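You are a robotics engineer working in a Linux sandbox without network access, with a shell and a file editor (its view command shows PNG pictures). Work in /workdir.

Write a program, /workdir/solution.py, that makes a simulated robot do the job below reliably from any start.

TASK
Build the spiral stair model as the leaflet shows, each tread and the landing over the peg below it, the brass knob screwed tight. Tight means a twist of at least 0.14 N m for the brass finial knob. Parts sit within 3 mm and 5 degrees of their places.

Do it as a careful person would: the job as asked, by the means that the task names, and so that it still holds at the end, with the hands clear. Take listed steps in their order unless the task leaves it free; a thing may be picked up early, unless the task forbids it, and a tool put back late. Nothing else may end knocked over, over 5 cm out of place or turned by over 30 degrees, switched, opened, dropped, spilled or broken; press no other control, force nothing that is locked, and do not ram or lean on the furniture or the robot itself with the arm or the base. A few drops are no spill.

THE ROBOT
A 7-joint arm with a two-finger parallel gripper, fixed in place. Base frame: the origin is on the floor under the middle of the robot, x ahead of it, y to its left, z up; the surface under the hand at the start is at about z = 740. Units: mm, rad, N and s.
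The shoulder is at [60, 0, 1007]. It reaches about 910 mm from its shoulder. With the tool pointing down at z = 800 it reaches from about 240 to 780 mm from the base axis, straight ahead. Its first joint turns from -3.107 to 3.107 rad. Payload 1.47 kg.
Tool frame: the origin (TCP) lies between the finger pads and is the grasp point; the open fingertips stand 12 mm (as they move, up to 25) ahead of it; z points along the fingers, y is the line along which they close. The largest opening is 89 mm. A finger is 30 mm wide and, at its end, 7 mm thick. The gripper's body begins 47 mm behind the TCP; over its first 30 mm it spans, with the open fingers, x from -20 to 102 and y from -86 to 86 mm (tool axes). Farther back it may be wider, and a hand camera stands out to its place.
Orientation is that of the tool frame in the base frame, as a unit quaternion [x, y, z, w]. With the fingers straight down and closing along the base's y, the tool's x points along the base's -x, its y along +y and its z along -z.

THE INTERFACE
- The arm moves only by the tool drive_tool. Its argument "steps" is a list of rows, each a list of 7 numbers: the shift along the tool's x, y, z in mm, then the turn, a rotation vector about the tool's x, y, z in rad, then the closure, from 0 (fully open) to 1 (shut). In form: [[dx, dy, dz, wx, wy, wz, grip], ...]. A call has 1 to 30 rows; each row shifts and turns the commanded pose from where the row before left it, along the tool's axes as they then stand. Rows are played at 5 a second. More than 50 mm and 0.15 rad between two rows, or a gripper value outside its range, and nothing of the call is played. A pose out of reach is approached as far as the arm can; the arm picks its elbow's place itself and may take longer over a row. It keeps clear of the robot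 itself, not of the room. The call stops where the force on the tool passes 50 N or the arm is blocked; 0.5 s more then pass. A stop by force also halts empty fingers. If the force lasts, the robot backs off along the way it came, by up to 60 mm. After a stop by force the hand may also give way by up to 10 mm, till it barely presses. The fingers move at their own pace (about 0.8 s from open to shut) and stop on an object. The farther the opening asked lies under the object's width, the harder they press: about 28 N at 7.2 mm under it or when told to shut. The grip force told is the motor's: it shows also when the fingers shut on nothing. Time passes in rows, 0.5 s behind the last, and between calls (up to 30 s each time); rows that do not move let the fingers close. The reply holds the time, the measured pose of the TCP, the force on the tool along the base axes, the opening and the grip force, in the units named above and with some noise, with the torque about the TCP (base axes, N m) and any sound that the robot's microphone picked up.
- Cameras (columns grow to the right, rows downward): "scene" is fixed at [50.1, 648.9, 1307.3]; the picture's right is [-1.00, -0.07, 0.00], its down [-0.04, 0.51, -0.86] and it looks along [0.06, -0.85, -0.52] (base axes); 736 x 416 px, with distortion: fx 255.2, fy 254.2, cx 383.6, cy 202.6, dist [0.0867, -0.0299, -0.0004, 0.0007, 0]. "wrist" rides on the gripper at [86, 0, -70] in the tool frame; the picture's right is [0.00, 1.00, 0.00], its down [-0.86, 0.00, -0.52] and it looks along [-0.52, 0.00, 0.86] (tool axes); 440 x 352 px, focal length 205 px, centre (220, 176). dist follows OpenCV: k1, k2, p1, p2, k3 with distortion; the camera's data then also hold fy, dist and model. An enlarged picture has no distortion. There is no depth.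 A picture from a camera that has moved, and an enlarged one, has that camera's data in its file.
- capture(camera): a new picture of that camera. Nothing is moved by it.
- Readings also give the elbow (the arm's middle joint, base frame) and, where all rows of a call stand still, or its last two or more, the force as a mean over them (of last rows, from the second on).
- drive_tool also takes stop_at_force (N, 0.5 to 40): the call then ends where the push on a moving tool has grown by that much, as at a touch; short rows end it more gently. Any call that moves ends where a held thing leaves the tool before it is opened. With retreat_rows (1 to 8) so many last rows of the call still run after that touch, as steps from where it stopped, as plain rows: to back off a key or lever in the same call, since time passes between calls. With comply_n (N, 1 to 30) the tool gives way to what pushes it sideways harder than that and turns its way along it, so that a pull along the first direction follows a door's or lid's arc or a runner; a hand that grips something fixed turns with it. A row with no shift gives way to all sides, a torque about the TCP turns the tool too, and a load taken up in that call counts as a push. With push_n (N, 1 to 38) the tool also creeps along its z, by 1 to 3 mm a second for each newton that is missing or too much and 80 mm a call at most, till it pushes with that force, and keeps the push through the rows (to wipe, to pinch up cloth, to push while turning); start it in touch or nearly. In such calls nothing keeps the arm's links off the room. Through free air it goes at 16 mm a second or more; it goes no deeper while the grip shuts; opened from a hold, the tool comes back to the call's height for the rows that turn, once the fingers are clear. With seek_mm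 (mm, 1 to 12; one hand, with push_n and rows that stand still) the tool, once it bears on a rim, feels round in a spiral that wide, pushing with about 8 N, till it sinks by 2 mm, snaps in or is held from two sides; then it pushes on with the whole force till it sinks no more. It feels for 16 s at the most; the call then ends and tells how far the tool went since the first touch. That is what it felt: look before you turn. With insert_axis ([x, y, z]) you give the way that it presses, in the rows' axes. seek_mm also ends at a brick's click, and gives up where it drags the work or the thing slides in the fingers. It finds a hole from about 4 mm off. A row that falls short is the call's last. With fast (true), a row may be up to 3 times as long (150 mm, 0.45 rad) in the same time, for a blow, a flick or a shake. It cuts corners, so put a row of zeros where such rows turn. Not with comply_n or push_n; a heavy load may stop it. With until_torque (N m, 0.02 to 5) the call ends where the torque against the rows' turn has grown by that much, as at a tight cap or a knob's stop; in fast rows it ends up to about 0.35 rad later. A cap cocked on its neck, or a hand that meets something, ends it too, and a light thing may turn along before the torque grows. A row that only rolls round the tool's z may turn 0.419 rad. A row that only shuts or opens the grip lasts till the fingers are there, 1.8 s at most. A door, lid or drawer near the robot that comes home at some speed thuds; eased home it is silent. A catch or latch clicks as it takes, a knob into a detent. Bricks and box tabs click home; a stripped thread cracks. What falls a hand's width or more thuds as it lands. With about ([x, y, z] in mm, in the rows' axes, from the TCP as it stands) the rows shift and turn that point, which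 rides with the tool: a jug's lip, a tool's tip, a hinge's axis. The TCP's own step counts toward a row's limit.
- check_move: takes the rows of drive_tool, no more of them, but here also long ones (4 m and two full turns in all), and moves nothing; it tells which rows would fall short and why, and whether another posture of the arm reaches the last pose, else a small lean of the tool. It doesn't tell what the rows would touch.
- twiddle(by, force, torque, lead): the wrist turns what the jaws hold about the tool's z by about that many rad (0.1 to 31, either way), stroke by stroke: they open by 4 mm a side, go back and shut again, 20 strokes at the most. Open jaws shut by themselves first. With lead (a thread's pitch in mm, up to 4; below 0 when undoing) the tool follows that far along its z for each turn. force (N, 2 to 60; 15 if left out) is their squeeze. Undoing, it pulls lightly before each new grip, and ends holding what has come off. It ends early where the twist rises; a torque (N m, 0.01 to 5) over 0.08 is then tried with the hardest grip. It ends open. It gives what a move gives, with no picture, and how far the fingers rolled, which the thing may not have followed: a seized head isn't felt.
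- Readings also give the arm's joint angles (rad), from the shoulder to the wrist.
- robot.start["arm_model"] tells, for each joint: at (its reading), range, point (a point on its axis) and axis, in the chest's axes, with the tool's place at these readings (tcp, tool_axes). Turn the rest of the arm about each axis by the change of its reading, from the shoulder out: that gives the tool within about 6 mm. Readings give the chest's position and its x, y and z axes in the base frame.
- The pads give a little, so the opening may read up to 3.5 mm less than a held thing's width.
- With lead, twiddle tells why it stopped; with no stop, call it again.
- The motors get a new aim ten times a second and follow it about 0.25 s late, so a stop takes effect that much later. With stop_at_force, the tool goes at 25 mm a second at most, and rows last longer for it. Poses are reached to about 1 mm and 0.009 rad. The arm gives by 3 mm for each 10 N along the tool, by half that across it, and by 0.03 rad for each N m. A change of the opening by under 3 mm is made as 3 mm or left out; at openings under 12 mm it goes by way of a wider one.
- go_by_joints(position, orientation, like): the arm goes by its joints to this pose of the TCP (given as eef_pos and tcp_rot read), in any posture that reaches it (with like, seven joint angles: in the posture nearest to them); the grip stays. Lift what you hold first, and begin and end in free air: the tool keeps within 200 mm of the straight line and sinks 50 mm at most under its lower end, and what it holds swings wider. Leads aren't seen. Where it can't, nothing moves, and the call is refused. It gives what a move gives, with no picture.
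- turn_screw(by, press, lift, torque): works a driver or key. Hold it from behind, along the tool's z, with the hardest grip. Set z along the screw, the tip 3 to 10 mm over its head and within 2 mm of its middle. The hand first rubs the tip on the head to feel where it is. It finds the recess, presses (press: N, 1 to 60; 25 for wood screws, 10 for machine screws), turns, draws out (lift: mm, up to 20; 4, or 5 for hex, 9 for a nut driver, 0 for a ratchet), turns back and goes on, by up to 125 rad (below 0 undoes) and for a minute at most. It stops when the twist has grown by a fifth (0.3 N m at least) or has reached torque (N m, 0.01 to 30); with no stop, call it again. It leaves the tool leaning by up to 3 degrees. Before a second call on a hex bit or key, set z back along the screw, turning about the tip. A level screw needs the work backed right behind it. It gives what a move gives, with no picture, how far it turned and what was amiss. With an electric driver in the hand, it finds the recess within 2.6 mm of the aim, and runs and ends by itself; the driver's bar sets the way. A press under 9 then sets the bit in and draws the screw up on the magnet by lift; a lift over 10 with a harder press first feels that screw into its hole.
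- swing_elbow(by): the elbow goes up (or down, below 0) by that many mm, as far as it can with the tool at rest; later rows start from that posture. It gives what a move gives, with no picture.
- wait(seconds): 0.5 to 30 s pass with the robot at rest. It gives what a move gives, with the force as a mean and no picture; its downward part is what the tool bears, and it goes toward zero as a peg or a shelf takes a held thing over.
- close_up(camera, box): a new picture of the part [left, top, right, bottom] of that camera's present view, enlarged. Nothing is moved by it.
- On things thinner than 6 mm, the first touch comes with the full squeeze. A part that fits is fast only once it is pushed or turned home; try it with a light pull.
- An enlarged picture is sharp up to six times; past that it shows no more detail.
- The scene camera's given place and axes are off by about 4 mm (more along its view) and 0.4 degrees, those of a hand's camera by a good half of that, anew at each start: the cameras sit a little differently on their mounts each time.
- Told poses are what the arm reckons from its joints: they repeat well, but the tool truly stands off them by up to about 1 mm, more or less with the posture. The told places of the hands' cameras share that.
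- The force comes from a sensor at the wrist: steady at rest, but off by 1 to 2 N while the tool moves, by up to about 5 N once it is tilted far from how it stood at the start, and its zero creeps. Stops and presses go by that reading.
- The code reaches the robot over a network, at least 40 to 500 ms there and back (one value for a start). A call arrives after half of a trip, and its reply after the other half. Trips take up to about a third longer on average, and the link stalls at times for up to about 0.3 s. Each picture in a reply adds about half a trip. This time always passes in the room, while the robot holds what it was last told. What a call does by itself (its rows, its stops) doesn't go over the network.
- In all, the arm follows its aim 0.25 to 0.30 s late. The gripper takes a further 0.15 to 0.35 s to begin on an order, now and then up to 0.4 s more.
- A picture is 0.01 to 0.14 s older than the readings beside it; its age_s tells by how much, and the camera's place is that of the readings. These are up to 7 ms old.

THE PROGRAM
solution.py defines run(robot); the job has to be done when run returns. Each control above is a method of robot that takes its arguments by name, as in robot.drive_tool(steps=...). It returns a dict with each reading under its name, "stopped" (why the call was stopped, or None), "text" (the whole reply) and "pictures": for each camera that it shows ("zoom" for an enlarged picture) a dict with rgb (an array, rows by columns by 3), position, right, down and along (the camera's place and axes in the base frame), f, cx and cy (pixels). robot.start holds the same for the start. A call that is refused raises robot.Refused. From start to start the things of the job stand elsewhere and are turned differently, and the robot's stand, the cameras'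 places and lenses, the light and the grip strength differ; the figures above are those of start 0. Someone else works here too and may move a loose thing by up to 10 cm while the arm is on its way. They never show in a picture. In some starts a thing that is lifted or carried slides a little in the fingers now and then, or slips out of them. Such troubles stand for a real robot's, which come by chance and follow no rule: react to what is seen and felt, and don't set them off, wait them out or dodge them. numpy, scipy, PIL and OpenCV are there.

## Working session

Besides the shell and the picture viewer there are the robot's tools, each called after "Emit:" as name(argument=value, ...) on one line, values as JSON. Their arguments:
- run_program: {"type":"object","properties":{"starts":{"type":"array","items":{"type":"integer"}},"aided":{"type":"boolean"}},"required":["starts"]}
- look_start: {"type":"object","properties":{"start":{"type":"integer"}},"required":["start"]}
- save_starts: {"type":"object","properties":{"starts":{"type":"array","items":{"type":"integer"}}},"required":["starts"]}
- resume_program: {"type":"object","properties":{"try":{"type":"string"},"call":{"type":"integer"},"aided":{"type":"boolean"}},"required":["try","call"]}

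Start 0 reads:
time_s: 0.0
eef_pos: [297.0, -360.7, 1187.3]
tcp_rot: [0.0, 1.0, 0.0, 0.0]
wrist_force: [0.0, 0.0, 0.0]
ft_torque: [0.0, 0.0, 0.0]
width: 88.9
grip_force: 0.0
joint angles: [-0.991, -0.077, 0.003, 1.489, 0.0, 1.73, 2.152]
elbow: [76.1, -24.9, 1303.0]
chest position: [0.2, 0.1, 1007.1]
chest axes: [[1.0, -0.0004, 0.0], [0.0004, 1.0, 0.0], [0.0, 0.0, 1.0]]
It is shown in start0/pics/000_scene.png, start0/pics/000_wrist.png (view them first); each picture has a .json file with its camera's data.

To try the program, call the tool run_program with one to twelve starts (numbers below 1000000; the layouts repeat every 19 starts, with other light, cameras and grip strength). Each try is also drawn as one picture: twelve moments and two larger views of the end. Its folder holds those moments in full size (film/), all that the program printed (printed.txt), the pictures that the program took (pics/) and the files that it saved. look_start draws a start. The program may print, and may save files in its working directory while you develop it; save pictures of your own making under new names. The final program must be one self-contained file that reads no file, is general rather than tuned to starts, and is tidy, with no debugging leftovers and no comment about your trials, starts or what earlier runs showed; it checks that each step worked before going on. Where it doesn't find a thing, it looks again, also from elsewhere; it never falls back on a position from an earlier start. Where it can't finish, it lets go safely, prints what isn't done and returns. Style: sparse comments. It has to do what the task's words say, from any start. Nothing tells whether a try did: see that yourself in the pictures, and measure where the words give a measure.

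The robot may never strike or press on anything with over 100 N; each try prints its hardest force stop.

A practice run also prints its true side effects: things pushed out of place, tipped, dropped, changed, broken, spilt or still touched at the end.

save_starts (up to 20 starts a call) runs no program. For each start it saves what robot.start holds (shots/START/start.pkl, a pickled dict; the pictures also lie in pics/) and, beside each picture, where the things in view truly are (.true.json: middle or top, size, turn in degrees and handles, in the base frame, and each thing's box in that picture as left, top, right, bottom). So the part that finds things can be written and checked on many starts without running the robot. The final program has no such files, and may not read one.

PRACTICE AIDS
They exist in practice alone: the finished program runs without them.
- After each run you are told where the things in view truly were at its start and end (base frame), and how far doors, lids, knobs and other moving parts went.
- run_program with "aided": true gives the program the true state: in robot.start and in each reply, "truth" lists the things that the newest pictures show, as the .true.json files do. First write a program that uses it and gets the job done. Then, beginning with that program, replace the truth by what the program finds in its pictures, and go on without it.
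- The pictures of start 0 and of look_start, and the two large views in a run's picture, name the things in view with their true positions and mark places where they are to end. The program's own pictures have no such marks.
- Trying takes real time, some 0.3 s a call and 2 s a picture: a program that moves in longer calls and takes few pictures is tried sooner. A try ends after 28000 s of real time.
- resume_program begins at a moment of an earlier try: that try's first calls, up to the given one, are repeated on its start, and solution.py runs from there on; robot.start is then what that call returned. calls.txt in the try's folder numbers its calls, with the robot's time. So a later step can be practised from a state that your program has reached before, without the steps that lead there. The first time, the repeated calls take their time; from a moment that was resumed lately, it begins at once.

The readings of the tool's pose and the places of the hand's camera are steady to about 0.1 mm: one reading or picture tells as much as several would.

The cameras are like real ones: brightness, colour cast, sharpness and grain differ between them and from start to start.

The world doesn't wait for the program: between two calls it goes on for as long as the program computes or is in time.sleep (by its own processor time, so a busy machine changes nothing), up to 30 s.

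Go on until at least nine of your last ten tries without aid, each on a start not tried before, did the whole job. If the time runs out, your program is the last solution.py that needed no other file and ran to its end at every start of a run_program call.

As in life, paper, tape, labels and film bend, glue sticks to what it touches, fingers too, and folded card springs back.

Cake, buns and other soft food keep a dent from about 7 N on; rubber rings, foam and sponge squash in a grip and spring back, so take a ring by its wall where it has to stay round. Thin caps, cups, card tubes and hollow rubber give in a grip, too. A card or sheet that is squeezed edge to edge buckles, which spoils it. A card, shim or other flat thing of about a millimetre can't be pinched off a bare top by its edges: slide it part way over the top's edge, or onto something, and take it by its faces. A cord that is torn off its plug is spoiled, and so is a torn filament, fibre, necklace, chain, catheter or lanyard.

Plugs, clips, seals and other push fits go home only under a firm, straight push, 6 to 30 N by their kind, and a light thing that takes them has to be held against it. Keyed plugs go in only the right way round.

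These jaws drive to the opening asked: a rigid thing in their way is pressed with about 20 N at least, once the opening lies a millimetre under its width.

```bash
cd /workdir; ls -laR . | head -50; cat start0/pics/*.json; nproc; free -g; python3 -c "import numpy, scipy, cv2, PIL; print(numpy.__version__, scipy.__version__, cv2.__version__, PIL.__version__)"; python3 --version
```

```text
.:
total 16
drwxr-xr-x  4 agent agent 4096 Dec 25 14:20 .
drwxr-xr-x 22 root  root  4096 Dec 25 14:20 ..
drwxr-xr-x  2 agent agent 4096 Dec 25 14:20 pics
drwxr-xr-x  3 agent agent 4096 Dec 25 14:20 start0

./pics:
total 8
drwxr-xr-x 2 agent agent 4096 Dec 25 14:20 .
drwxr-xr-x 4 agent agent 4096 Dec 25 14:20 ..

./start0:
total 12
drwxr-xr-x 3 agent agent 4096 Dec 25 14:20 .
drwxr-xr-x 4 agent agent 4096 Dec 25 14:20 ..
drwxr-xr-x 2 agent agent 4096 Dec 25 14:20 pics

./start0/pics:
total 680
drwxr-xr-x 2 agent agent   4096 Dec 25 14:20 .
drwxr-xr-x 3 agent agent   4096 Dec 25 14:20 ..
-rw-r--r-- 1 agent agent    275 Jan  1  1970 000_scene.json
-rw-r--r-- 1 agent agent 434268 Jan  1  1970 000_scene.png
-rw-r--r-- 1 agent agent    191 Jan  1  1970 000_wrist.json
-rw-r--r-- 1 agent agent 240713 Jan  1  1970 000_wrist.png
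{"position": [50.1, 648.9, 1307.3], "right": [-0.9973, -0.0728, 0.0], "down": [-0.0375, 0.5138, -0.8571], "along": [0.0624, -0.8548, -0.5151], "f": 255.2, "cx": 383.6, "cy": 202.6, "fy": 254.2, "dist": [0.0867, -0.0299, -0.0004, 0.0007, 0], "model": "radial", "age_s": 0.094}{"position": [211.7, -360.7, 1258.1], "right": [0.001, 1.0, 0.0], "down": [0.8556, -0.0008, 0.5176], "along": [0.5176, -0.0005, -0.8556], "f": 205.0, "cx": 220.0, "cy": 176.0, "age_s": 0.023}2
               total        used        free      shared  buff/cache   available
Mem:               3           0           3           0           0           3
Swap:              0           0           0
2.3.5 1.16.1 4.12.0 12.3.0
Python 3.13.15
```

View /workdir/start0/pics/000_scene.png

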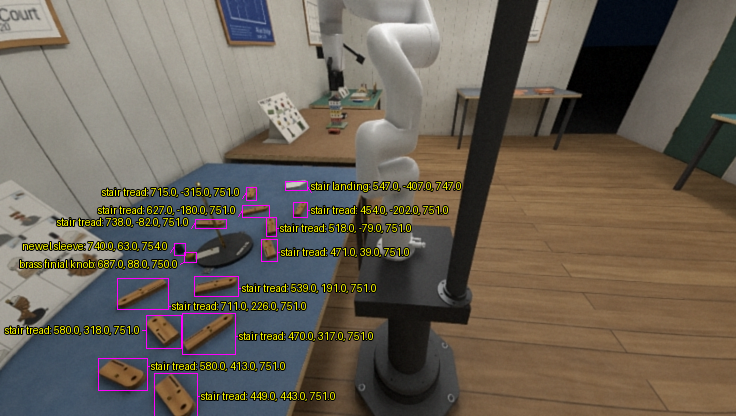

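View /workdir/start0/pics/000_wrist.png

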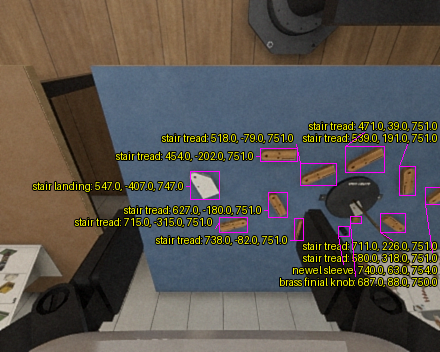

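Emit:
save_starts(starts=[0,1,2,3,4,5,6,7,8,9,10,11,12,13,14,15,16,17,18])

```text
shots/0: start.pkl, pics/000_scene.true.json, pics/000_wrist.true.json
shots/1: start.pkl, pics/000_scene.true.json, pics/000_wrist.true.json
shots/2: start.pkl, pics/000_scene.true.json, pics/000_wrist.true.json
shots/3: start.pkl, pics/000_scene.true.json, pics/000_wrist.true.json
shots/4: start.pkl, pics/000_scene.true.json, pics/000_wrist.true.json
shots/5: start.pkl, pics/000_scene.true.json, pics/000_wrist.true.json
shots/6: start.pkl, pics/000_scene.true.json, pics/000_wrist.true.json
shots/7: start.pkl, pics/000_scene.true.json, pics/000_wrist.true.json
shots/8: start.pkl, pics/000_scene.true.json, pics/000_wrist.true.json
shots/9: start.pkl, pics/000_scene.true.json, pics/000_wrist.true.json
shots/10: start.pkl, pics/000_scene.true.json, pics/000_wrist.true.json
shots/11: start.pkl, pics/000_scene.true.json, pics/000_wrist.true.json
shots/12: start.pkl, pics/000_scene.true.json, pics/000_wrist.true.json
shots/13: start.pkl, pics/000_scene.true.json, pics/000_wrist.true.json
shots/14: start.pkl, pics/000_scene.true.json, pics/000_wrist.true.json
shots/15: start.pkl, pics/000_scene.true.json, pics/000_wrist.true.json
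shots/16: start.pkl, pics/000_scene.true.json, pics/000_wrist.true.json
shots/17: start.pkl, pics/000_scene.true.json, pics/000_wrist.true.json
shots/18: start.pkl, pics/000_scene.true.json, pics/000_wrist.true.json
```

Emit:
look_start(start=1)

```text
time_s: 0.0
eef_pos: [345.5, -171.6, 1177.0]
tcp_rot: [0.0, 1.0, 0.0, 0.0]
wrist_force: [0.0, 0.0, 0.0]
ft_torque: [0.0, 0.0, 0.0]
width: 88.7
grip_force: 0.0
joint angles: [-0.632, -0.417, 0.063, 1.838, 0.026, 1.719, 2.571]
elbow: [5.1, 44.0, 1295.9]
chest position: [0.1, -0.1, 1007.0]
chest axes: [[1.0, -0.0004, 0.0], [0.0004, 1.0, 0.0], [0.0, 0.0, 1.0]]
pictures: runs/002_start1/pics/000_scene.png, runs/002_start1/pics/000_wrist.png
```

```bash
cd /workdir; python3 -c "
import json,pickle
d=json.load(open('shots/0/pics/000_scene.true.json'))
print(type(d))
for t in (d if isinstance(d,list) else d.items()): print(t)
s=pickle.load(open('shots/0/start.pkl','rb'))
for k,v in s.items():
    if k!='pictures': print(k,':',v)
for k,v in s['pictures'].items():
    print(k,{a:(b.shape if hasattr(b,'shape') and b.ndim>1 else b) for a,b in v.items()})
"; ls -R shots/0 runs
```

```text
<class 'dict'>
('time_s', 0.0)
('things', [{'name': 'stair tread', 'centre': [539.0, 191.0, 751.0], 'size': [94.0, 28.0, 22.0], 'yaw': 22.0, 'tilt': 0, 'foot_top_z': [740.0, 762.0], 'box': [194, 276, 238, 296]}, {'name': 'stair tread', 'centre': [518.0, -79.0, 751.0], 'size': [94.0, 28.0, 22.0], 'yaw': 118.0, 'tilt': 0, 'foot_top_z': [740.0, 762.0], 'box': [266, 217, 276, 236]}, {'name': 'stair tread', 'centre': [711.0, 226.0, 751.0], 'size': [94.0, 28.0, 22.0], 'yaw': -124.0, 'tilt': 0, 'foot_top_z': [740.0, 762.0], 'box': [117, 278, 168, 309]}, {'name': 'stair tread', 'centre': [454.0, -202.0, 751.0], 'size': [94.0, 28.0, 22.0], 'yaw': 92.0, 'tilt':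 0, 'foot_top_z': [740.0, 762.0], 'box': [293, 202, 307, 217]}, {'name': 'stair tread', 'centre': [449.0, 443.0, 751.0], 'size': [94.0, 28.0, 22.0], 'yaw': -29.0, 'tilt': 0, 'foot_top_z': [740.0, 762.0], 'box': [154, 373, 197, 421]}, {'name': 'stair tread', 'centre': [471.0, 39.0, 751.0], 'size': [94.0, 28.0, 22.0], 'yaw': 125.0, 'tilt': 0, 'foot_top_z': [740.0, 762.0], 'box': [261, 239, 277, 261]}, {'name': 'stair tread', 'centre': [470.0, 317.0, 751.0], 'size': [94.0, 28.0, 22.0], 'yaw': 56.0, 'tilt': 0, 'foot_top_z': [740.0, 762.0], 'box': [182, 313, 235, 354]}, {'name': 'stair tread', 'centre': [738.0, -82.0, 751.0], 'size': [94.0, 28.0, 22.0], 'yaw': 2.0, 'tilt': 0, 'foot_top_z': [740.0, 762.0], 'box': [195, 219, 226, 228]}, {'name': 'stair tread', 'centre': [580.0, 413.0, 751.0], 'size': [94.0, 28.0, 22.0], 'yaw': -14.0, 'tilt': 0, 'foot_top_z': [740.0, 762.0], 'box': [98, 358, 147, 390]}, {'name': 'stair tread', 'centre': [715.0, -315.0, 751.0], 'size': [94.0, 28.0, 22.0], 'yaw': -70.0, 'tilt': 0, 'foot_top_z': [740.0, 762.0], 'box': [246, 187, 256, 200]}, {'name': 'stair tread', 'centre': [580.0, 318.0, 751.0], 'size': [94.0, 28.0, 22.0], 'yaw': 151.0, 'tilt': 0, 'foot_top_z': [740.0, 762.0], 'box': [146, 315, 181, 348]}, {'name': 'stair tread', 'centre': [627.0, -180.0, 751.0], 'size': [94.0, 28.0, 22.0], 'yaw': 31.0, 'tilt': 0, 'foot_top_z': [740.0, 762.0], 'box': [242, 205, 269, 217]}, {'name': 'stair landing', 'centre': [547.0, -407.0, 747.0], 'size': [94.0, 54.0, 15.0], 'yaw': 24.0, 'tilt': 0, 'foot_top_z': [740.0, 755.0], 'box': [285, 181, 307, 190]}, {'name': 'newel sleeve', 'centre': [740.0, 63.0, 754.0], 'size': [20.0, 20.0, 28.0], 'yaw': -36.0, 'tilt': 0, 'foot_top_z': [740.0, 768.0], 'box': [174, 243, 185, 255]}, {'name': 'brass finial knob', 'centre':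 [687.0, 88.0, 750.0], 'size': [27.0, 27.0, 21.0], 'yaw': 20.0, 'tilt': 0, 'foot_top_z': [740.0, 761.0], 'box': [184, 252, 196, 262]}])
stopped : None
text : time_s: 0.0
eef_pos: [297.0, -360.7, 1187.3]
tcp_rot: [0.0, 1.0, 0.0, 0.0]
wrist_force: [0.0, 0.0, 0.0]
ft_torque: [0.0, 0.0, 0.0]
width: 88.9
grip_force: 0.0
joint angles: [-0.991, -0.077, 0.003, 1.489, 0.0, 1.73, 2.152]
elbow: [76.1, -24.9, 1303.0]
chest position: [0.2, 0.1, 1007.1]
chest axes: [[1.0, -0.0004, 0.0], [0.0004, 1.0, 0.0], [0.0, 0.0, 1.0]]
time_s : 0.0
eef_pos : [297.0, -360.7, 1187.3]
tcp_rot : [0.0, 1.0, 0.0, 0.0]
wrist_force : [0.0, 0.0, 0.0]
ft_torque : [0.0, 0.0, 0.0]
width : 88.9
grip_force : 0.0
joint angles : [-0.991, -0.077, 0.003, 1.489, 0.0, 1.73, 2.152]
elbow : [76.1, -24.9, 1303.0]
chest position : [0.2, 0.1, 1007.1]
chest axes : [[1.0, -0.0004, 0.0], [0.0004, 1.0, 0.0], [0.0, 0.0, 1.0]]
arm_model : {'at': [-0.99205, -0.07767, 0.00297, 1.48964, 0.00017, 1.72927, 2.15286], 'range': [[-3.05433, 3.05433], [-2.02458, 2.05949], [-3.05433, 3.05433], [-0.05236, 3.15905], [-3.05433, 3.05433], [-1.65806, 3.10669], [-3.05433, 3.05433]], 'point': [[60.0, 0.0, 0.0], [60.0, 0.0, 0.0], [47.6, 19.0, 292.1], [76.3, -24.7, 296.2], [255.4, -297.0, 426.9], [255.4, -297.0, 426.9], [297.2, -360.6, 329.9]], 'axis': [[0.0, 0.0, 1.0], [0.8372, 0.5469, 0.0], [-0.0424, 0.065, 0.997], [0.8356, 0.5494, -0.0002], [0.5425, -0.825, 0.1582], [0.8356, 0.5494, -0.0001], [0.0002, -0.0004, -1.0]], 'slides': [False, False, False, False, False, False, False], 'tcp': [297.2, -360.6, 180.1], 'tool_axes': [[-1.0, 0.0004, -0.0002], [0.0004, 1.0, -0.0004], [0.0002, -0.0004, -1.0]]}
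scene {'position': array([  50.1,  648.9, 1307.3]), 'right': array([-0.9973, -0.0728,  0.    ]), 'down': array([-0.0375,  0.5138, -0.8571]), 'along': array([ 0.0624, -0.8548, -0.5151]), 'f': 255.2, 'cx': 383.6, 'cy': 202.6, 'fy': 254.2, 'dist': array([ 0.0867, -0.0299, -0.0004,  0.0007,  0.    ]), 'model': 'radial', 'age_s': 0.094, 'rgb': (416, 736, 3)}
wrist {'position': array([ 211.7, -360.7, 1258.1]), 'right': array([0.001, 1.   , 0.   ]), 'down': array([ 8.556e-01, -8.000e-04,  5.176e-01]), 'along': array([ 5.176e-01, -5.000e-04, -8.556e-01]), 'f': 205.0, 'cx': 220.0, 'cy': 176.0, 'age_s': 0.023, 'rgb': (352, 440, 3)}
runs:
002_start1

runs/002_start1:
pics

runs/002_start1/pics:
000_scene.json
000_scene.png
000_wrist.json
000_wrist.png

shots/0:
pics
start.pkl

shots/0/pics:
000_scene.json
000_scene.png
000_scene.true.json
000_wrist.json
000_wrist.png
000_wrist.true.json
```

View /workdir/runs/002_start1/pics/000_scene.png

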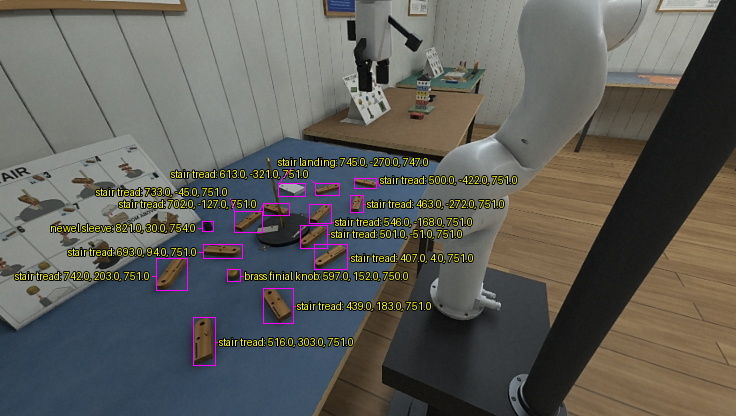

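```bash
cd /workdir; python3 -c "
import json,pickle,numpy as np,cv2
ims=[];ws=[]
for i in range(19):
    s=pickle.load(open(f'shots/{i}/start.pkl','rb'))
    d=json.load(open(f'shots/{i}/pics/000_scene.true.json'))['things']
    d2=json.load(open(f'shots/{i}/pics/000_wrist.true.json'))['things']
    al={tuple(t['centre']):t for t in d+d2}
    T=list(al.values())
    c=np.array([t['centre'] for t in T])
    r=np.hypot(c[:,0],c[:,1])
    print(i,s['eef_pos'],len(d),len(T),sum(t['name']=='stair tread' for t in T),c.min(0),c.max(0),r.min().round(),r.max().round(),set(tuple(t['size']) for t in T), set(t['tilt'] for t in T), s['pictures']['scene']['position'],s['pictures']['wrist']['f'],s['pictures']['wrist']['rgb'].shape)
    ims.append(s['pictures']['scene']['rgb']); ws.append(s['pictures']['wrist']['rgb'])
print(set(t['name'] for t in T))
ims.append(ims[0]*0);ws.append(ws[0]*0)
for k in range(2):
  m=np.vstack([np.hstack(ims[k*10+j*2:k*10+j*2+2]) for j in range(5)])
  cv2.imwrite(f'pics/scenes{k}.png',m[:,:,::-1])
m=np.vstack([np.hstack(ws[j*4:j*4+4]) for j in range(5)])
cv2.imwrite(f'pics/wrists.png',m[:,:,::-1])
"
```

```text
0 [297.0, -360.7, 1187.3] 15 15 12 [ 449. -407.  747.] [740. 443. 754.] 473.0 781.0 {(27.0, 27.0, 21.0), (20.0, 20.0, 28.0), (94.0, 28.0, 22.0), (94.0, 54.0, 15.0)} {0} [  50.1  648.9 1307.3] 205.0 (352, 440, 3)
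1 [345.5, -171.6, 1177.0] 15 15 12 [ 407. -422.  747.] [821. 303. 754.] 407.0 822.0 {(27.0, 27.0, 21.0), (20.0, 20.0, 28.0), (94.0, 28.0, 22.0), (94.0, 54.0, 15.0)} {0} [  50.4  499.  1307.4] 205.0 (352, 440, 3)
2 [414.9, 261.5, 1162.8] 15 15 12 [ 348. -286.  747.] [789. 485. 754.] 386.0 813.0 {(27.0, 27.0, 21.0), (20.0, 20.0, 28.0), (94.0, 28.0, 22.0), (94.0, 54.0, 15.0)} {0} [  50.  -648.9 1467.4] 205.0 (352, 440, 3)
3 [317.4, -46.9, 1195.1] 15 15 12 [ 384. -265.  747.] [787. 568. 754.] 389.0 820.0 {(27.0, 27.0, 21.0), (20.0, 20.0, 28.0), (94.0, 28.0, 22.0), (94.0, 54.0, 15.0)} {0} [  49.9 -648.9 1467.3] 205.0 (352, 440, 3)
4 [307.7, 90.1, 1153.7] 15 15 12 [ 383. -122.  747.] [794. 624. 754.] 423.0 824.0 {(27.0, 27.0, 21.0), (20.0, 20.0, 28.0), (94.0, 28.0, 22.0), (94.0, 54.0, 15.0)} {0} [ 220.4  649.3 1307. ] 205.0 (352, 440, 3)
5 [255.6, 385.9, 1171.3] 15 15 12 [ 384. -299.  747.] [758. 469. 754.] 401.0 875.0 {(27.0, 27.0, 21.0), (20.0, 20.0, 28.0), (94.0, 28.0, 22.0), (94.0, 54.0, 15.0)} {0} [ 400.  -499.  1307.2] 205.0 (352, 440, 3)
6 [397.7, -236.3, 1107.2] 15 15 12 [ 413. -381.  747.] [850. 397. 754.] 453.0 870.0 {(27.0, 27.0, 21.0), (20.0, 20.0, 28.0), (94.0, 28.0, 22.0), (94.0, 54.0, 15.0)} {0} [  50.3 -499.1 1307.2] 205.0 (352, 440, 3)
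7 [360.6, 253.7, 1193.5] 15 15 12 [ 354. -366.  747.] [869. 400. 754.] 418.0 886.0 {(27.0, 27.0, 21.0), (20.0, 20.0, 28.0), (94.0, 28.0, 22.0), (94.0, 54.0, 15.0)} {0} [  51.1 -499.6 1307.4] 205.0 (352, 440, 3)
8 [381.8, -88.4, 1100.9] 15 15 12 [ 336. -456.  747.] [837. 306. 754.] 456.0 848.0 {(27.0, 27.0, 21.0), (20.0, 20.0, 28.0), (94.0, 28.0, 22.0), (94.0, 54.0, 15.0)} {0} [ 220.1  499.  1307.2] 205.0 (352, 440, 3)
9 [380.4, -92.4, 1124.3] 15 15 12 [ 374. -157.  747.] [823. 401. 754.] 377.0 829.0 {(27.0, 27.0, 21.0), (20.0, 20.0, 28.0), (94.0, 28.0, 22.0), (94.0, 54.0, 15.0)} {0} [ 400.2  649.  1307.3] 205.0 (352, 440, 3)
10 [299.0, 115.0, 1191.9] 15 15 12 [ 412. -200.  747.] [766. 545. 754.] 423.0 841.0 {(27.0, 27.0, 21.0), (20.0, 20.0, 28.0), (94.0, 28.0, 22.0), (94.0, 54.0, 15.0)} {0} [ 400.1  649.  1307.1] 205.0 (352, 440, 3)
11 [343.3, -344.6, 1171.7] 15 15 12 [ 352. -384.  747.] [797. 368. 754.] 354.0 855.0 {(27.0, 27.0, 21.0), (20.0, 20.0, 28.0), (94.0, 28.0, 22.0), (94.0, 54.0, 15.0)} {0} [  50.8  649.4 1467.3] 205.0 (352, 440, 3)
12 [324.2, 330.2, 1192.8] 15 15 12 [ 395. -232.  747.] [824. 402. 754.] 406.0 833.0 {(27.0, 27.0, 21.0), (20.0, 20.0, 28.0), (94.0, 28.0, 22.0), (94.0, 54.0, 15.0)} {0} [ 400.3 -499.  1307.4] 205.0 (352, 440, 3)
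13 [290.8, 134.0, 1176.8] 15 15 12 [ 401. -397.  747.] [876. 398. 754.] 472.0 883.0 {(27.0, 27.0, 21.0), (20.0, 20.0, 28.0), (94.0, 28.0, 22.0), (94.0, 54.0, 15.0)} {0} [ 220.4 -499.3 1467.1] 205.0 (352, 440, 3)
14 [390.0, 30.0, 1182.3] 15 15 12 [ 348. -206.  747.] [758. 609. 754.] 350.0 903.0 {(27.0, 27.0, 21.0), (20.0, 20.0, 28.0), (94.0, 28.0, 22.0), (94.0, 54.0, 15.0)} {0} [ 218.9 -647.2 1465.4] 205.0 (352, 440, 3)
15 [271.5, 429.1, 1143.2] 15 15 12 [ 353. -228.  747.] [882. 547. 754.] 353.0 909.0 {(27.0, 27.0, 21.0), (20.0, 20.0, 28.0), (94.0, 28.0, 22.0), (94.0, 54.0, 15.0)} {0} [ 220.  -499.  1307.3] 205.0 (352, 440, 3)
16 [347.9, 405.4, 1149.4] 15 15 12 [ 373. -326.  747.] [827. 476. 754.] 381.0 864.0 {(27.0, 27.0, 21.0), (20.0, 20.0, 28.0), (94.0, 28.0, 22.0), (94.0, 54.0, 15.0)} {0} [ 400.5 -499.3 1467.2] 205.0 (352, 440, 3)
17 [448.9, -202.1, 1159.6] 15 15 12 [ 421. -263.  747.] [819. 553. 754.] 444.0 821.0 {(27.0, 27.0, 21.0), (20.0, 20.0, 28.0), (94.0, 28.0, 22.0), (94.0, 54.0, 15.0)} {0} [ 400.3 -648.9 1307.5] 205.0 (352, 440, 3)
18 [331.4, -160.9, 1161.3] 15 15 12 [ 345. -390.  747.] [848. 457. 754.] 397.0 912.0 {(27.0, 27.0, 21.0), (20.0, 20.0, 28.0), (94.0, 28.0, 22.0), (94.0, 54.0, 15.0)} {0} [  51.   499.9 1467.3] 205.0 (352, 440, 3)
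{'stair tread', 'stair landing', 'brass finial knob', 'newel sleeve'}
```

View /workdir/pics/scenes0.png

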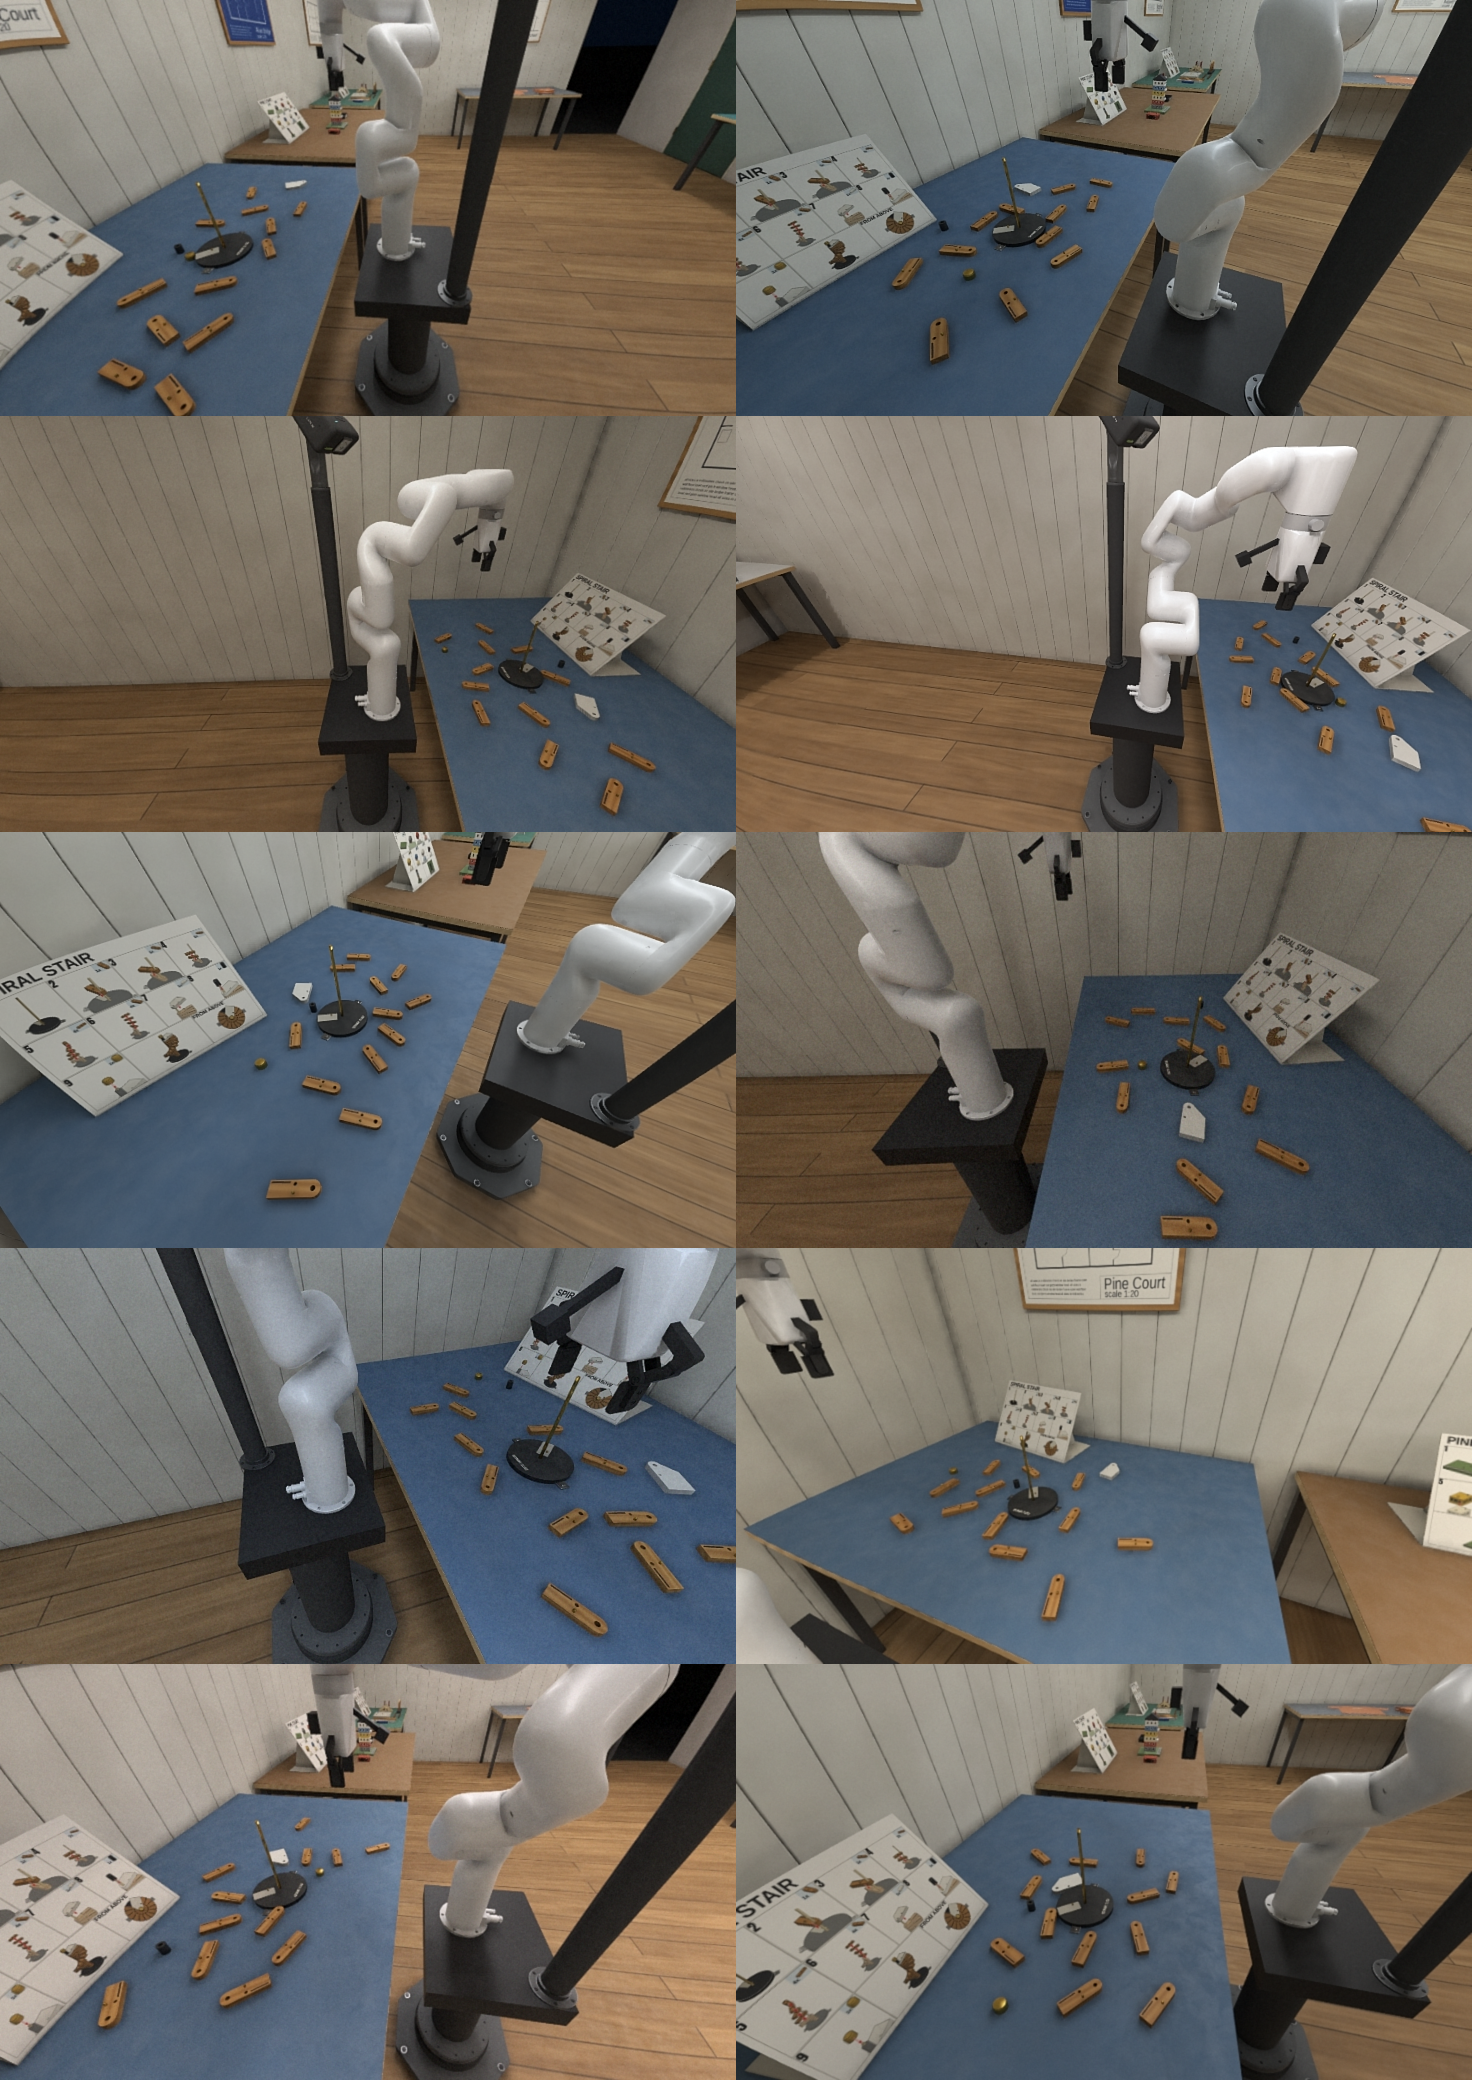

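View /workdir/pics/wrists.png

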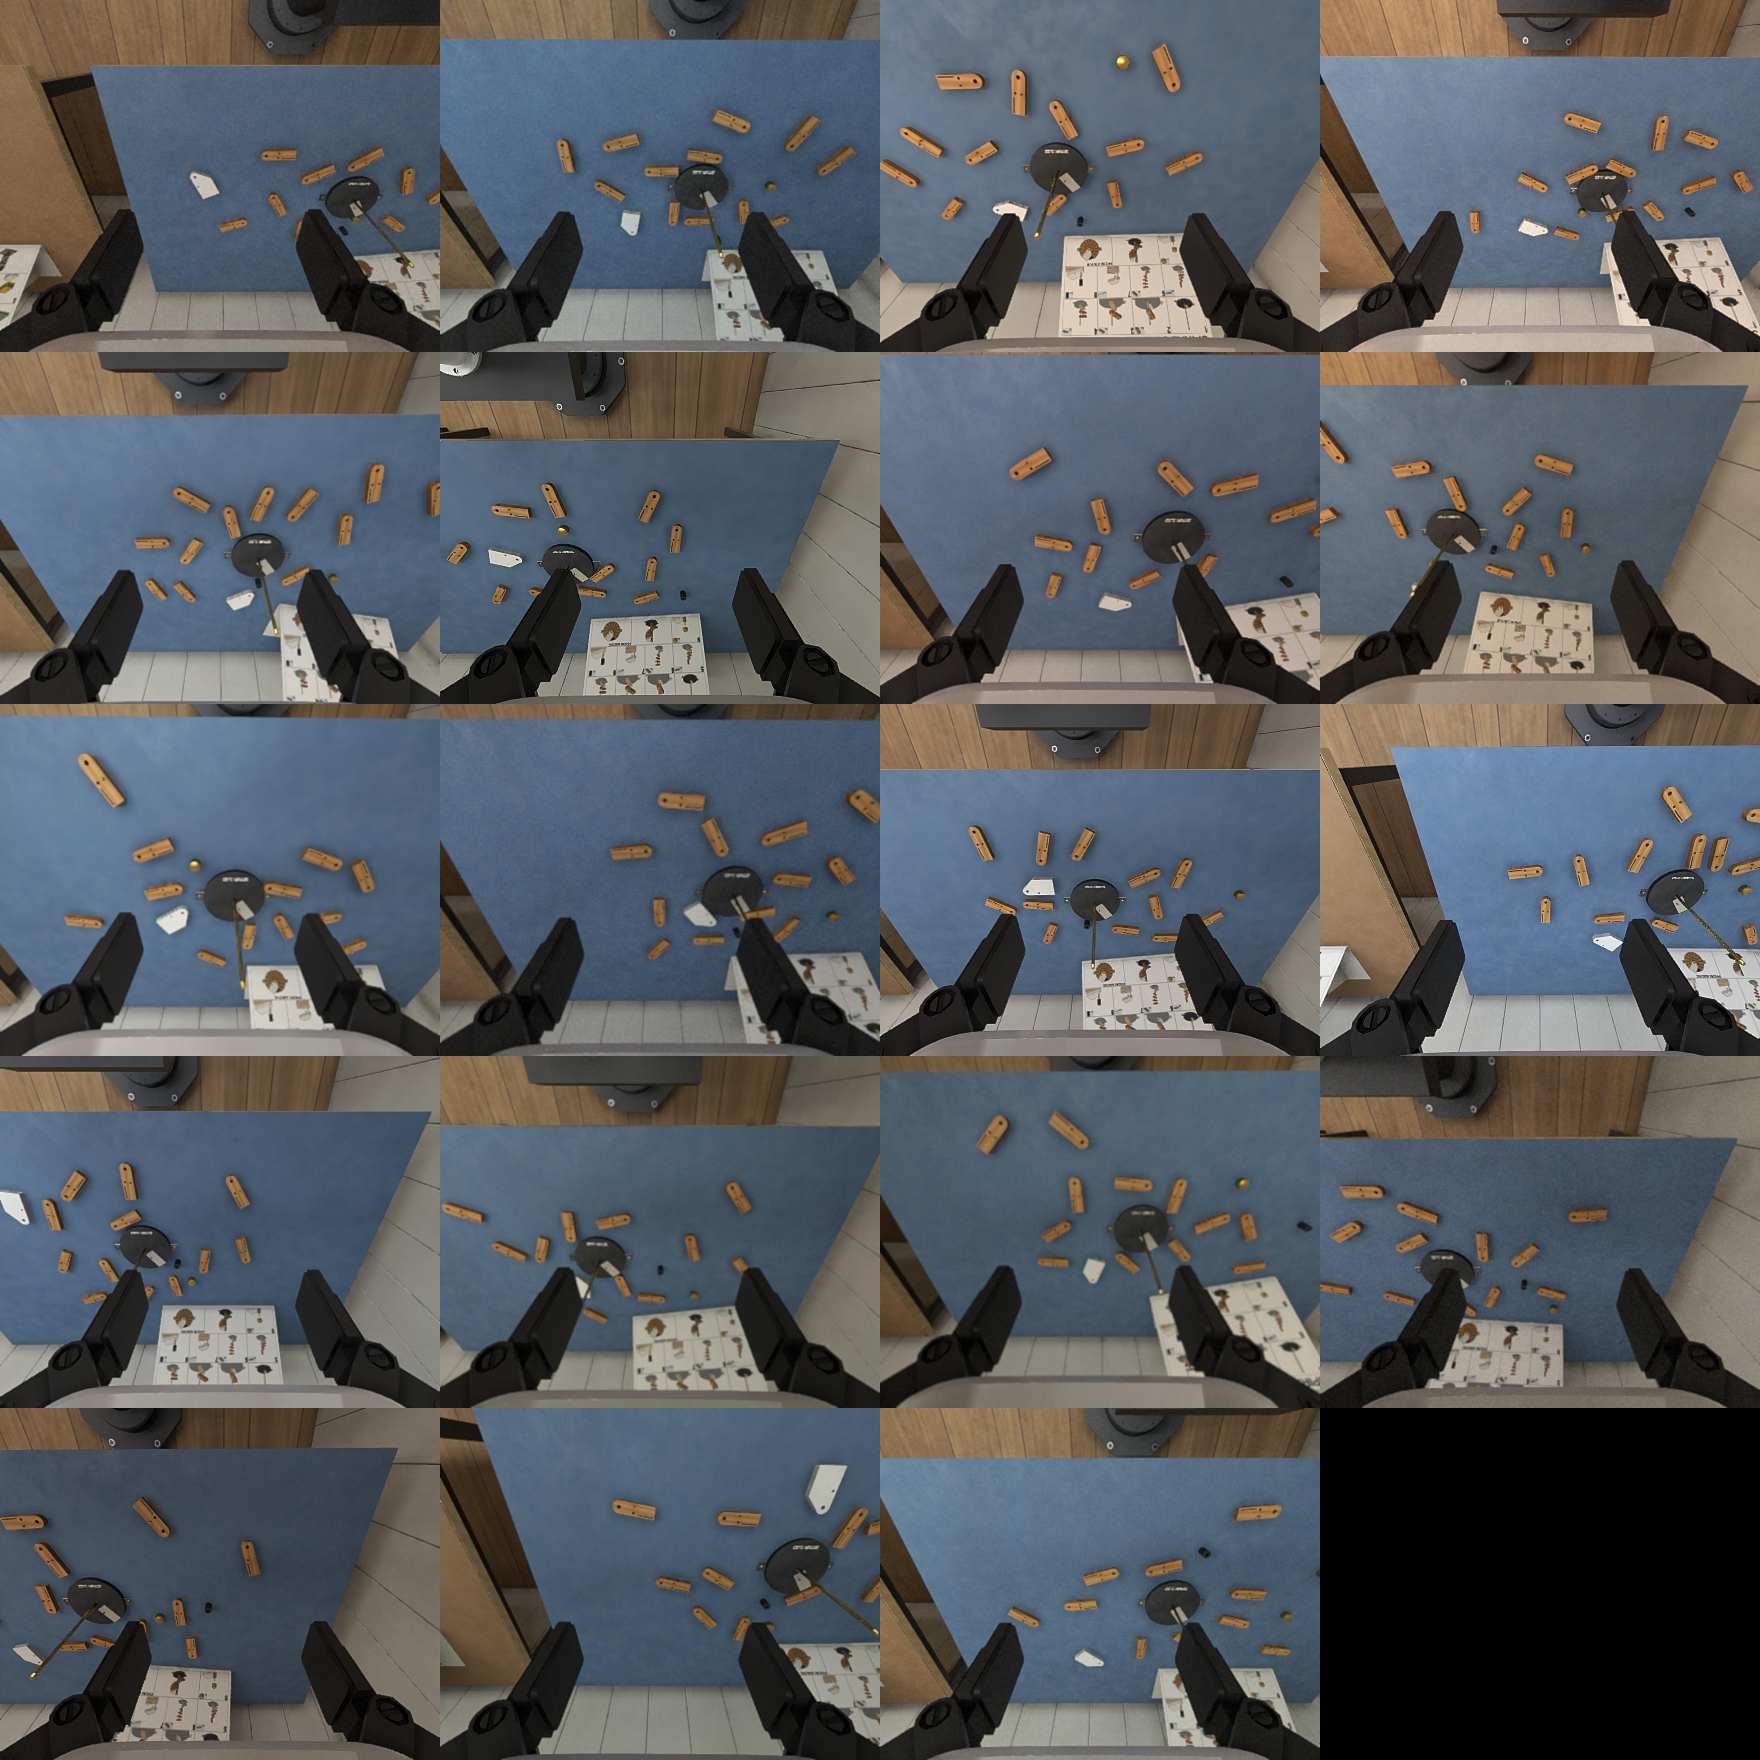

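```bash
cd /workdir; mkdir -p dev; cat > dev/base.py <<'EOF'
import numpy as np, cv2, pickle
from scipy.spatial.transform import Rotation as Rot

def tool_R(yaw, lean=0.0):
    # yaw: direction of tool -x; lean: fingers lean toward that direction
    return (Rot.from_euler('z', yaw) * Rot.from_euler('y', np.pi - lean)).as_matrix()

class Arm:
    def __init__(s, robot):
        s.r = robot; s.last = robot.start; s.grip = 0.0
        s.p = np.array(robot.start['eef_pos'], float); s.R = Rot.from_quat(robot.start['tcp_rot']).as_matrix()
    def rows(s, p, R, step=45, turn=0.14):
        p = np.array(p, float)
        w = Rot.from_matrix(s.R.T @ R).as_rotvec()
        n = int(max(1, np.ceil(np.linalg.norm(p - s.p) / step), np.ceil(np.linalg.norm(w) / turn)))
        out = []; Rk = s.R
        for k in range(n):
            out.append([*map(float, Rk.T @ (p - s.p) / n), *map(float, w / n), s.grip])
            Rk = Rk @ Rot.from_rotvec(w / n).as_matrix()
        return out
    def go(s, p, R, step=45, **kw):
        rows = s.rows(p, R, step)
        for i in range(0, len(rows), 30):
            s.last = s.r.drive_tool(steps=rows[i:i + 30], **kw)
        s.p = np.array(p, float); s.R = R
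        return s.last
EOF
cat dev/base.py > solution.py; cat >> solution.py <<'EOF'

def run(robot):
    a = Arm(robot)
    r = a.go([560, 240, 1100], tool_R(0, 0.3))
    print(r['text']); print(r.keys(), r['pictures'].keys())
    r = a.go([700, 240, 1030], tool_R(0, 0.35))
    print(r['text'])
    r = robot.capture(camera='wrist'); print(r['text'])
    for box in ([110,20,330,196],[110,100,330,276],[130,60,240,148],[220,60,330,148],[130,140,240,228],[220,140,330,228]):
        r = robot.close_up(camera='wrist', box=box); print(r['text'], {k:(v.shape if k=='rgb' else v) for k,v in r['pictures']['zoom'].items()})
    r = robot.close_up(camera='scene', box=[520,150,680,270]); print(r['text'])
EOF
```

```text
(no output)
```

Emit:
run_program(starts=[2])

```text
start 2: the program ran to its end; ended at 7 s after 10 calls; force stops 0; side effects: none; picture: runs/003_start2/film.png
truly, at the start (base frame, mm): stair tread middle [408.0, 82.0, 751.0], turned -11.0 degrees; stair tread middle [384.0, -38.0, 751.0], turned -89.0 degrees; stair tread middle [363.0, 402.0, 751.0], turned -147.0 degrees; stair tread middle [521.0, -184.0, 751.0], turned 47.0 degrees; stair tread middle [537.0, 325.0, 751.0], turned -75.0 degrees; stair tread middle [555.0, -48.0, 751.0], turned 119.0 degrees; stair tread middle [722.0, 126.0, 751.0], turned -42.0 degrees; stair tread middle [616.0, -286.0, 751.0], turned -137.0 degrees; stair tread middle [688.0, 305.0, 751.0], turned -167.0 degrees; stair tread middle [467.0, 174.0, 751.0], turned 26.0 degrees; stair tread middle [584.0, 485.0, 751.0], turned -59.0 degrees; stair tread middle [741.0, -191.0, 751.0], turned 136.0 degrees; stair landing middle [742.0, -14.0, 747.0], turned 64.0 degrees; newel sleeve middle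 [789.0, 198.0, 754.0], turned -88.0 degrees; brass finial knob middle [348.0, 307.0, 750.0], turned 3.0 degrees
truly, at the end (base frame, mm): stair tread middle [408.0, 82.0, 751.0], turned -11.0 degrees; stair tread middle [384.0, -38.0, 751.0], turned -89.0 degrees; stair tread middle [363.0, 402.0, 751.0], turned -147.0 degrees; stair tread middle [521.0, -184.0, 751.0], turned 47.0 degrees; stair tread middle [537.0, 325.0, 751.0], turned -75.0 degrees; stair tread middle [555.0, -48.0, 751.0], turned 119.0 degrees; stair tread middle [722.0, 126.0, 751.0], turned -42.0 degrees; stair tread middle [616.0, -286.0, 751.0], turned -137.0 degrees; stair tread middle [688.0, 305.0, 751.0], turned -167.0 degrees; stair tread middle [467.0, 174.0, 751.0], turned 26.0 degrees; stair tread middle [584.0, 485.0, 751.0], turned -59.0 degrees; stair tread middle [741.0, -191.0, 751.0], turned 136.0 degrees; stair landing middle [742.0, -14.0, 747.0], turned 64.0 degrees; newel sleeve middle [789.0, 198.0, 754.0], turned -88.0 degrees; brass finial knob middle [348.0, 307.0, 750.0], turned 3.0 degrees; leaflet middle [955.0, 353.0, 873.0], turned -88.0 degrees
, 'time_s', 'eef_pos', 'tcp_rot', 'wrist_force', 'ft_torque', 'width', 'grip_force', 'joint angles', 'elbow', "joints allow a turn about the tool's z of", 'chest position', 'chest axes', 'pictures']) dict_keys([])
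time_s: 4.0
eef_pos: [699.3, 240.6, 1030.7]
tcp_rot: [0.001, 0.984, -0.001, 0.175]
wrist_force: [0.2, -0.1, 0.2]
ft_torque: [0.02, 0.04, 0.01]
width: 88.8
grip_force: 0.1
joint angles: [0.442, 0.478, -0.056, 1.328, -0.129, 1.014, -2.695]
elbow: [225.1, 75.1, 1242.8]
joints allow a turn about the tool's z of: [6.283, -0.349]
chest position: [0.1, -0.1, 1007.1]
chest axes: [[1.0, 0.0, 0.0], [0.0, 1.0, 0.0], [0.0, 0.0, 1.0]]
taken
2.00 times; it has an f, cx and cy of its own {'position': array([ 594.5,  241. , 1067.6]), 'right': array([ 0.0039,  1.    , -0.0011]), 'down': array([ 0.6264, -0.0016,  0.7795]), 'along': array([ 0.7795, -0.0037, -0.6264]), 'f': 410.0, 'cx': 220.0, 'cy': 312.0, 'age_s': 0.041, 'rgb': (352, 440, 3)}
2.00 times; it has an f, cx and cy of its own {'position': array([ 594.6,  241. , 1067.7]), 'right': array([ 0.0039,  1.    , -0.0011]), 'down': array([ 0.6264, -0.0016,  0.7795]), 'along': array([ 0.7795, -0.0036, -0.6264]), 'f': 410.0, 'cx': 220.0, 'cy': 152.0, 'age_s': 0.045, 'rgb': (352, 440, 3)}
4.00 times; it has an f, cx and cy of its own {'position': array([ 594.5,  241. , 1067.7]), 'right': array([ 0.0039,  1.    , -0.0011]), 'down': array([ 0.6264, -0.0016,  0.7795]), 'along': array([ 0.7795, -0.0036, -0.6264]), 'f': 819.9, 'cx': 360.0, 'cy': 464.0, 'age_s': 0.025, 'rgb': (352, 440, 3)}
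4.00 times; it has an f, cx and cy of its own {'position': array([ 594.5,  241. , 1067.7]), 'right': array([ 0.0039,  1.    , -0.0011]), 'down': array([ 0.6264, -0.0016,  0.7795]), 'along': array([ 0.7795, -0.0036, -0.6263]), 'f': 819.9, 'cx': 0.0, 'cy': 464.0, 'age_s': 0.039, 'rgb': (352, 440, 3)}
4.00 times; it has an f, cx and cy of its own {'position': array([ 594.5,  241. , 1067.7]), 'right': array([ 0.0039,  1.    , -0.0011]), 'down': array([ 0.6264, -0.0016,  0.7795]), 'along': array([ 0.7795, -0.0037, -0.6264]), 'f': 819.9, 'cx': 360.0, 'cy': 144.0, 'age_s': 0.043, 'rgb': (352, 440, 3)}
4.00 times; it has an f, cx and cy of its own {'position': array([ 594.5,  241. , 1067.7]), 'right': array([ 0.0039,  1.    , -0.0011]), 'down': array([ 0.6264, -0.0016,  0.7795]), 'along': array([ 0.7795, -0.0036, -0.6264]), 'f': 819.9, 'cx': 0.0, 'cy': 144.0, 'age_s': 0.024, 'rgb': (352, 440, 3)}
3.54 times; it has an f, cx and cy of its own
```

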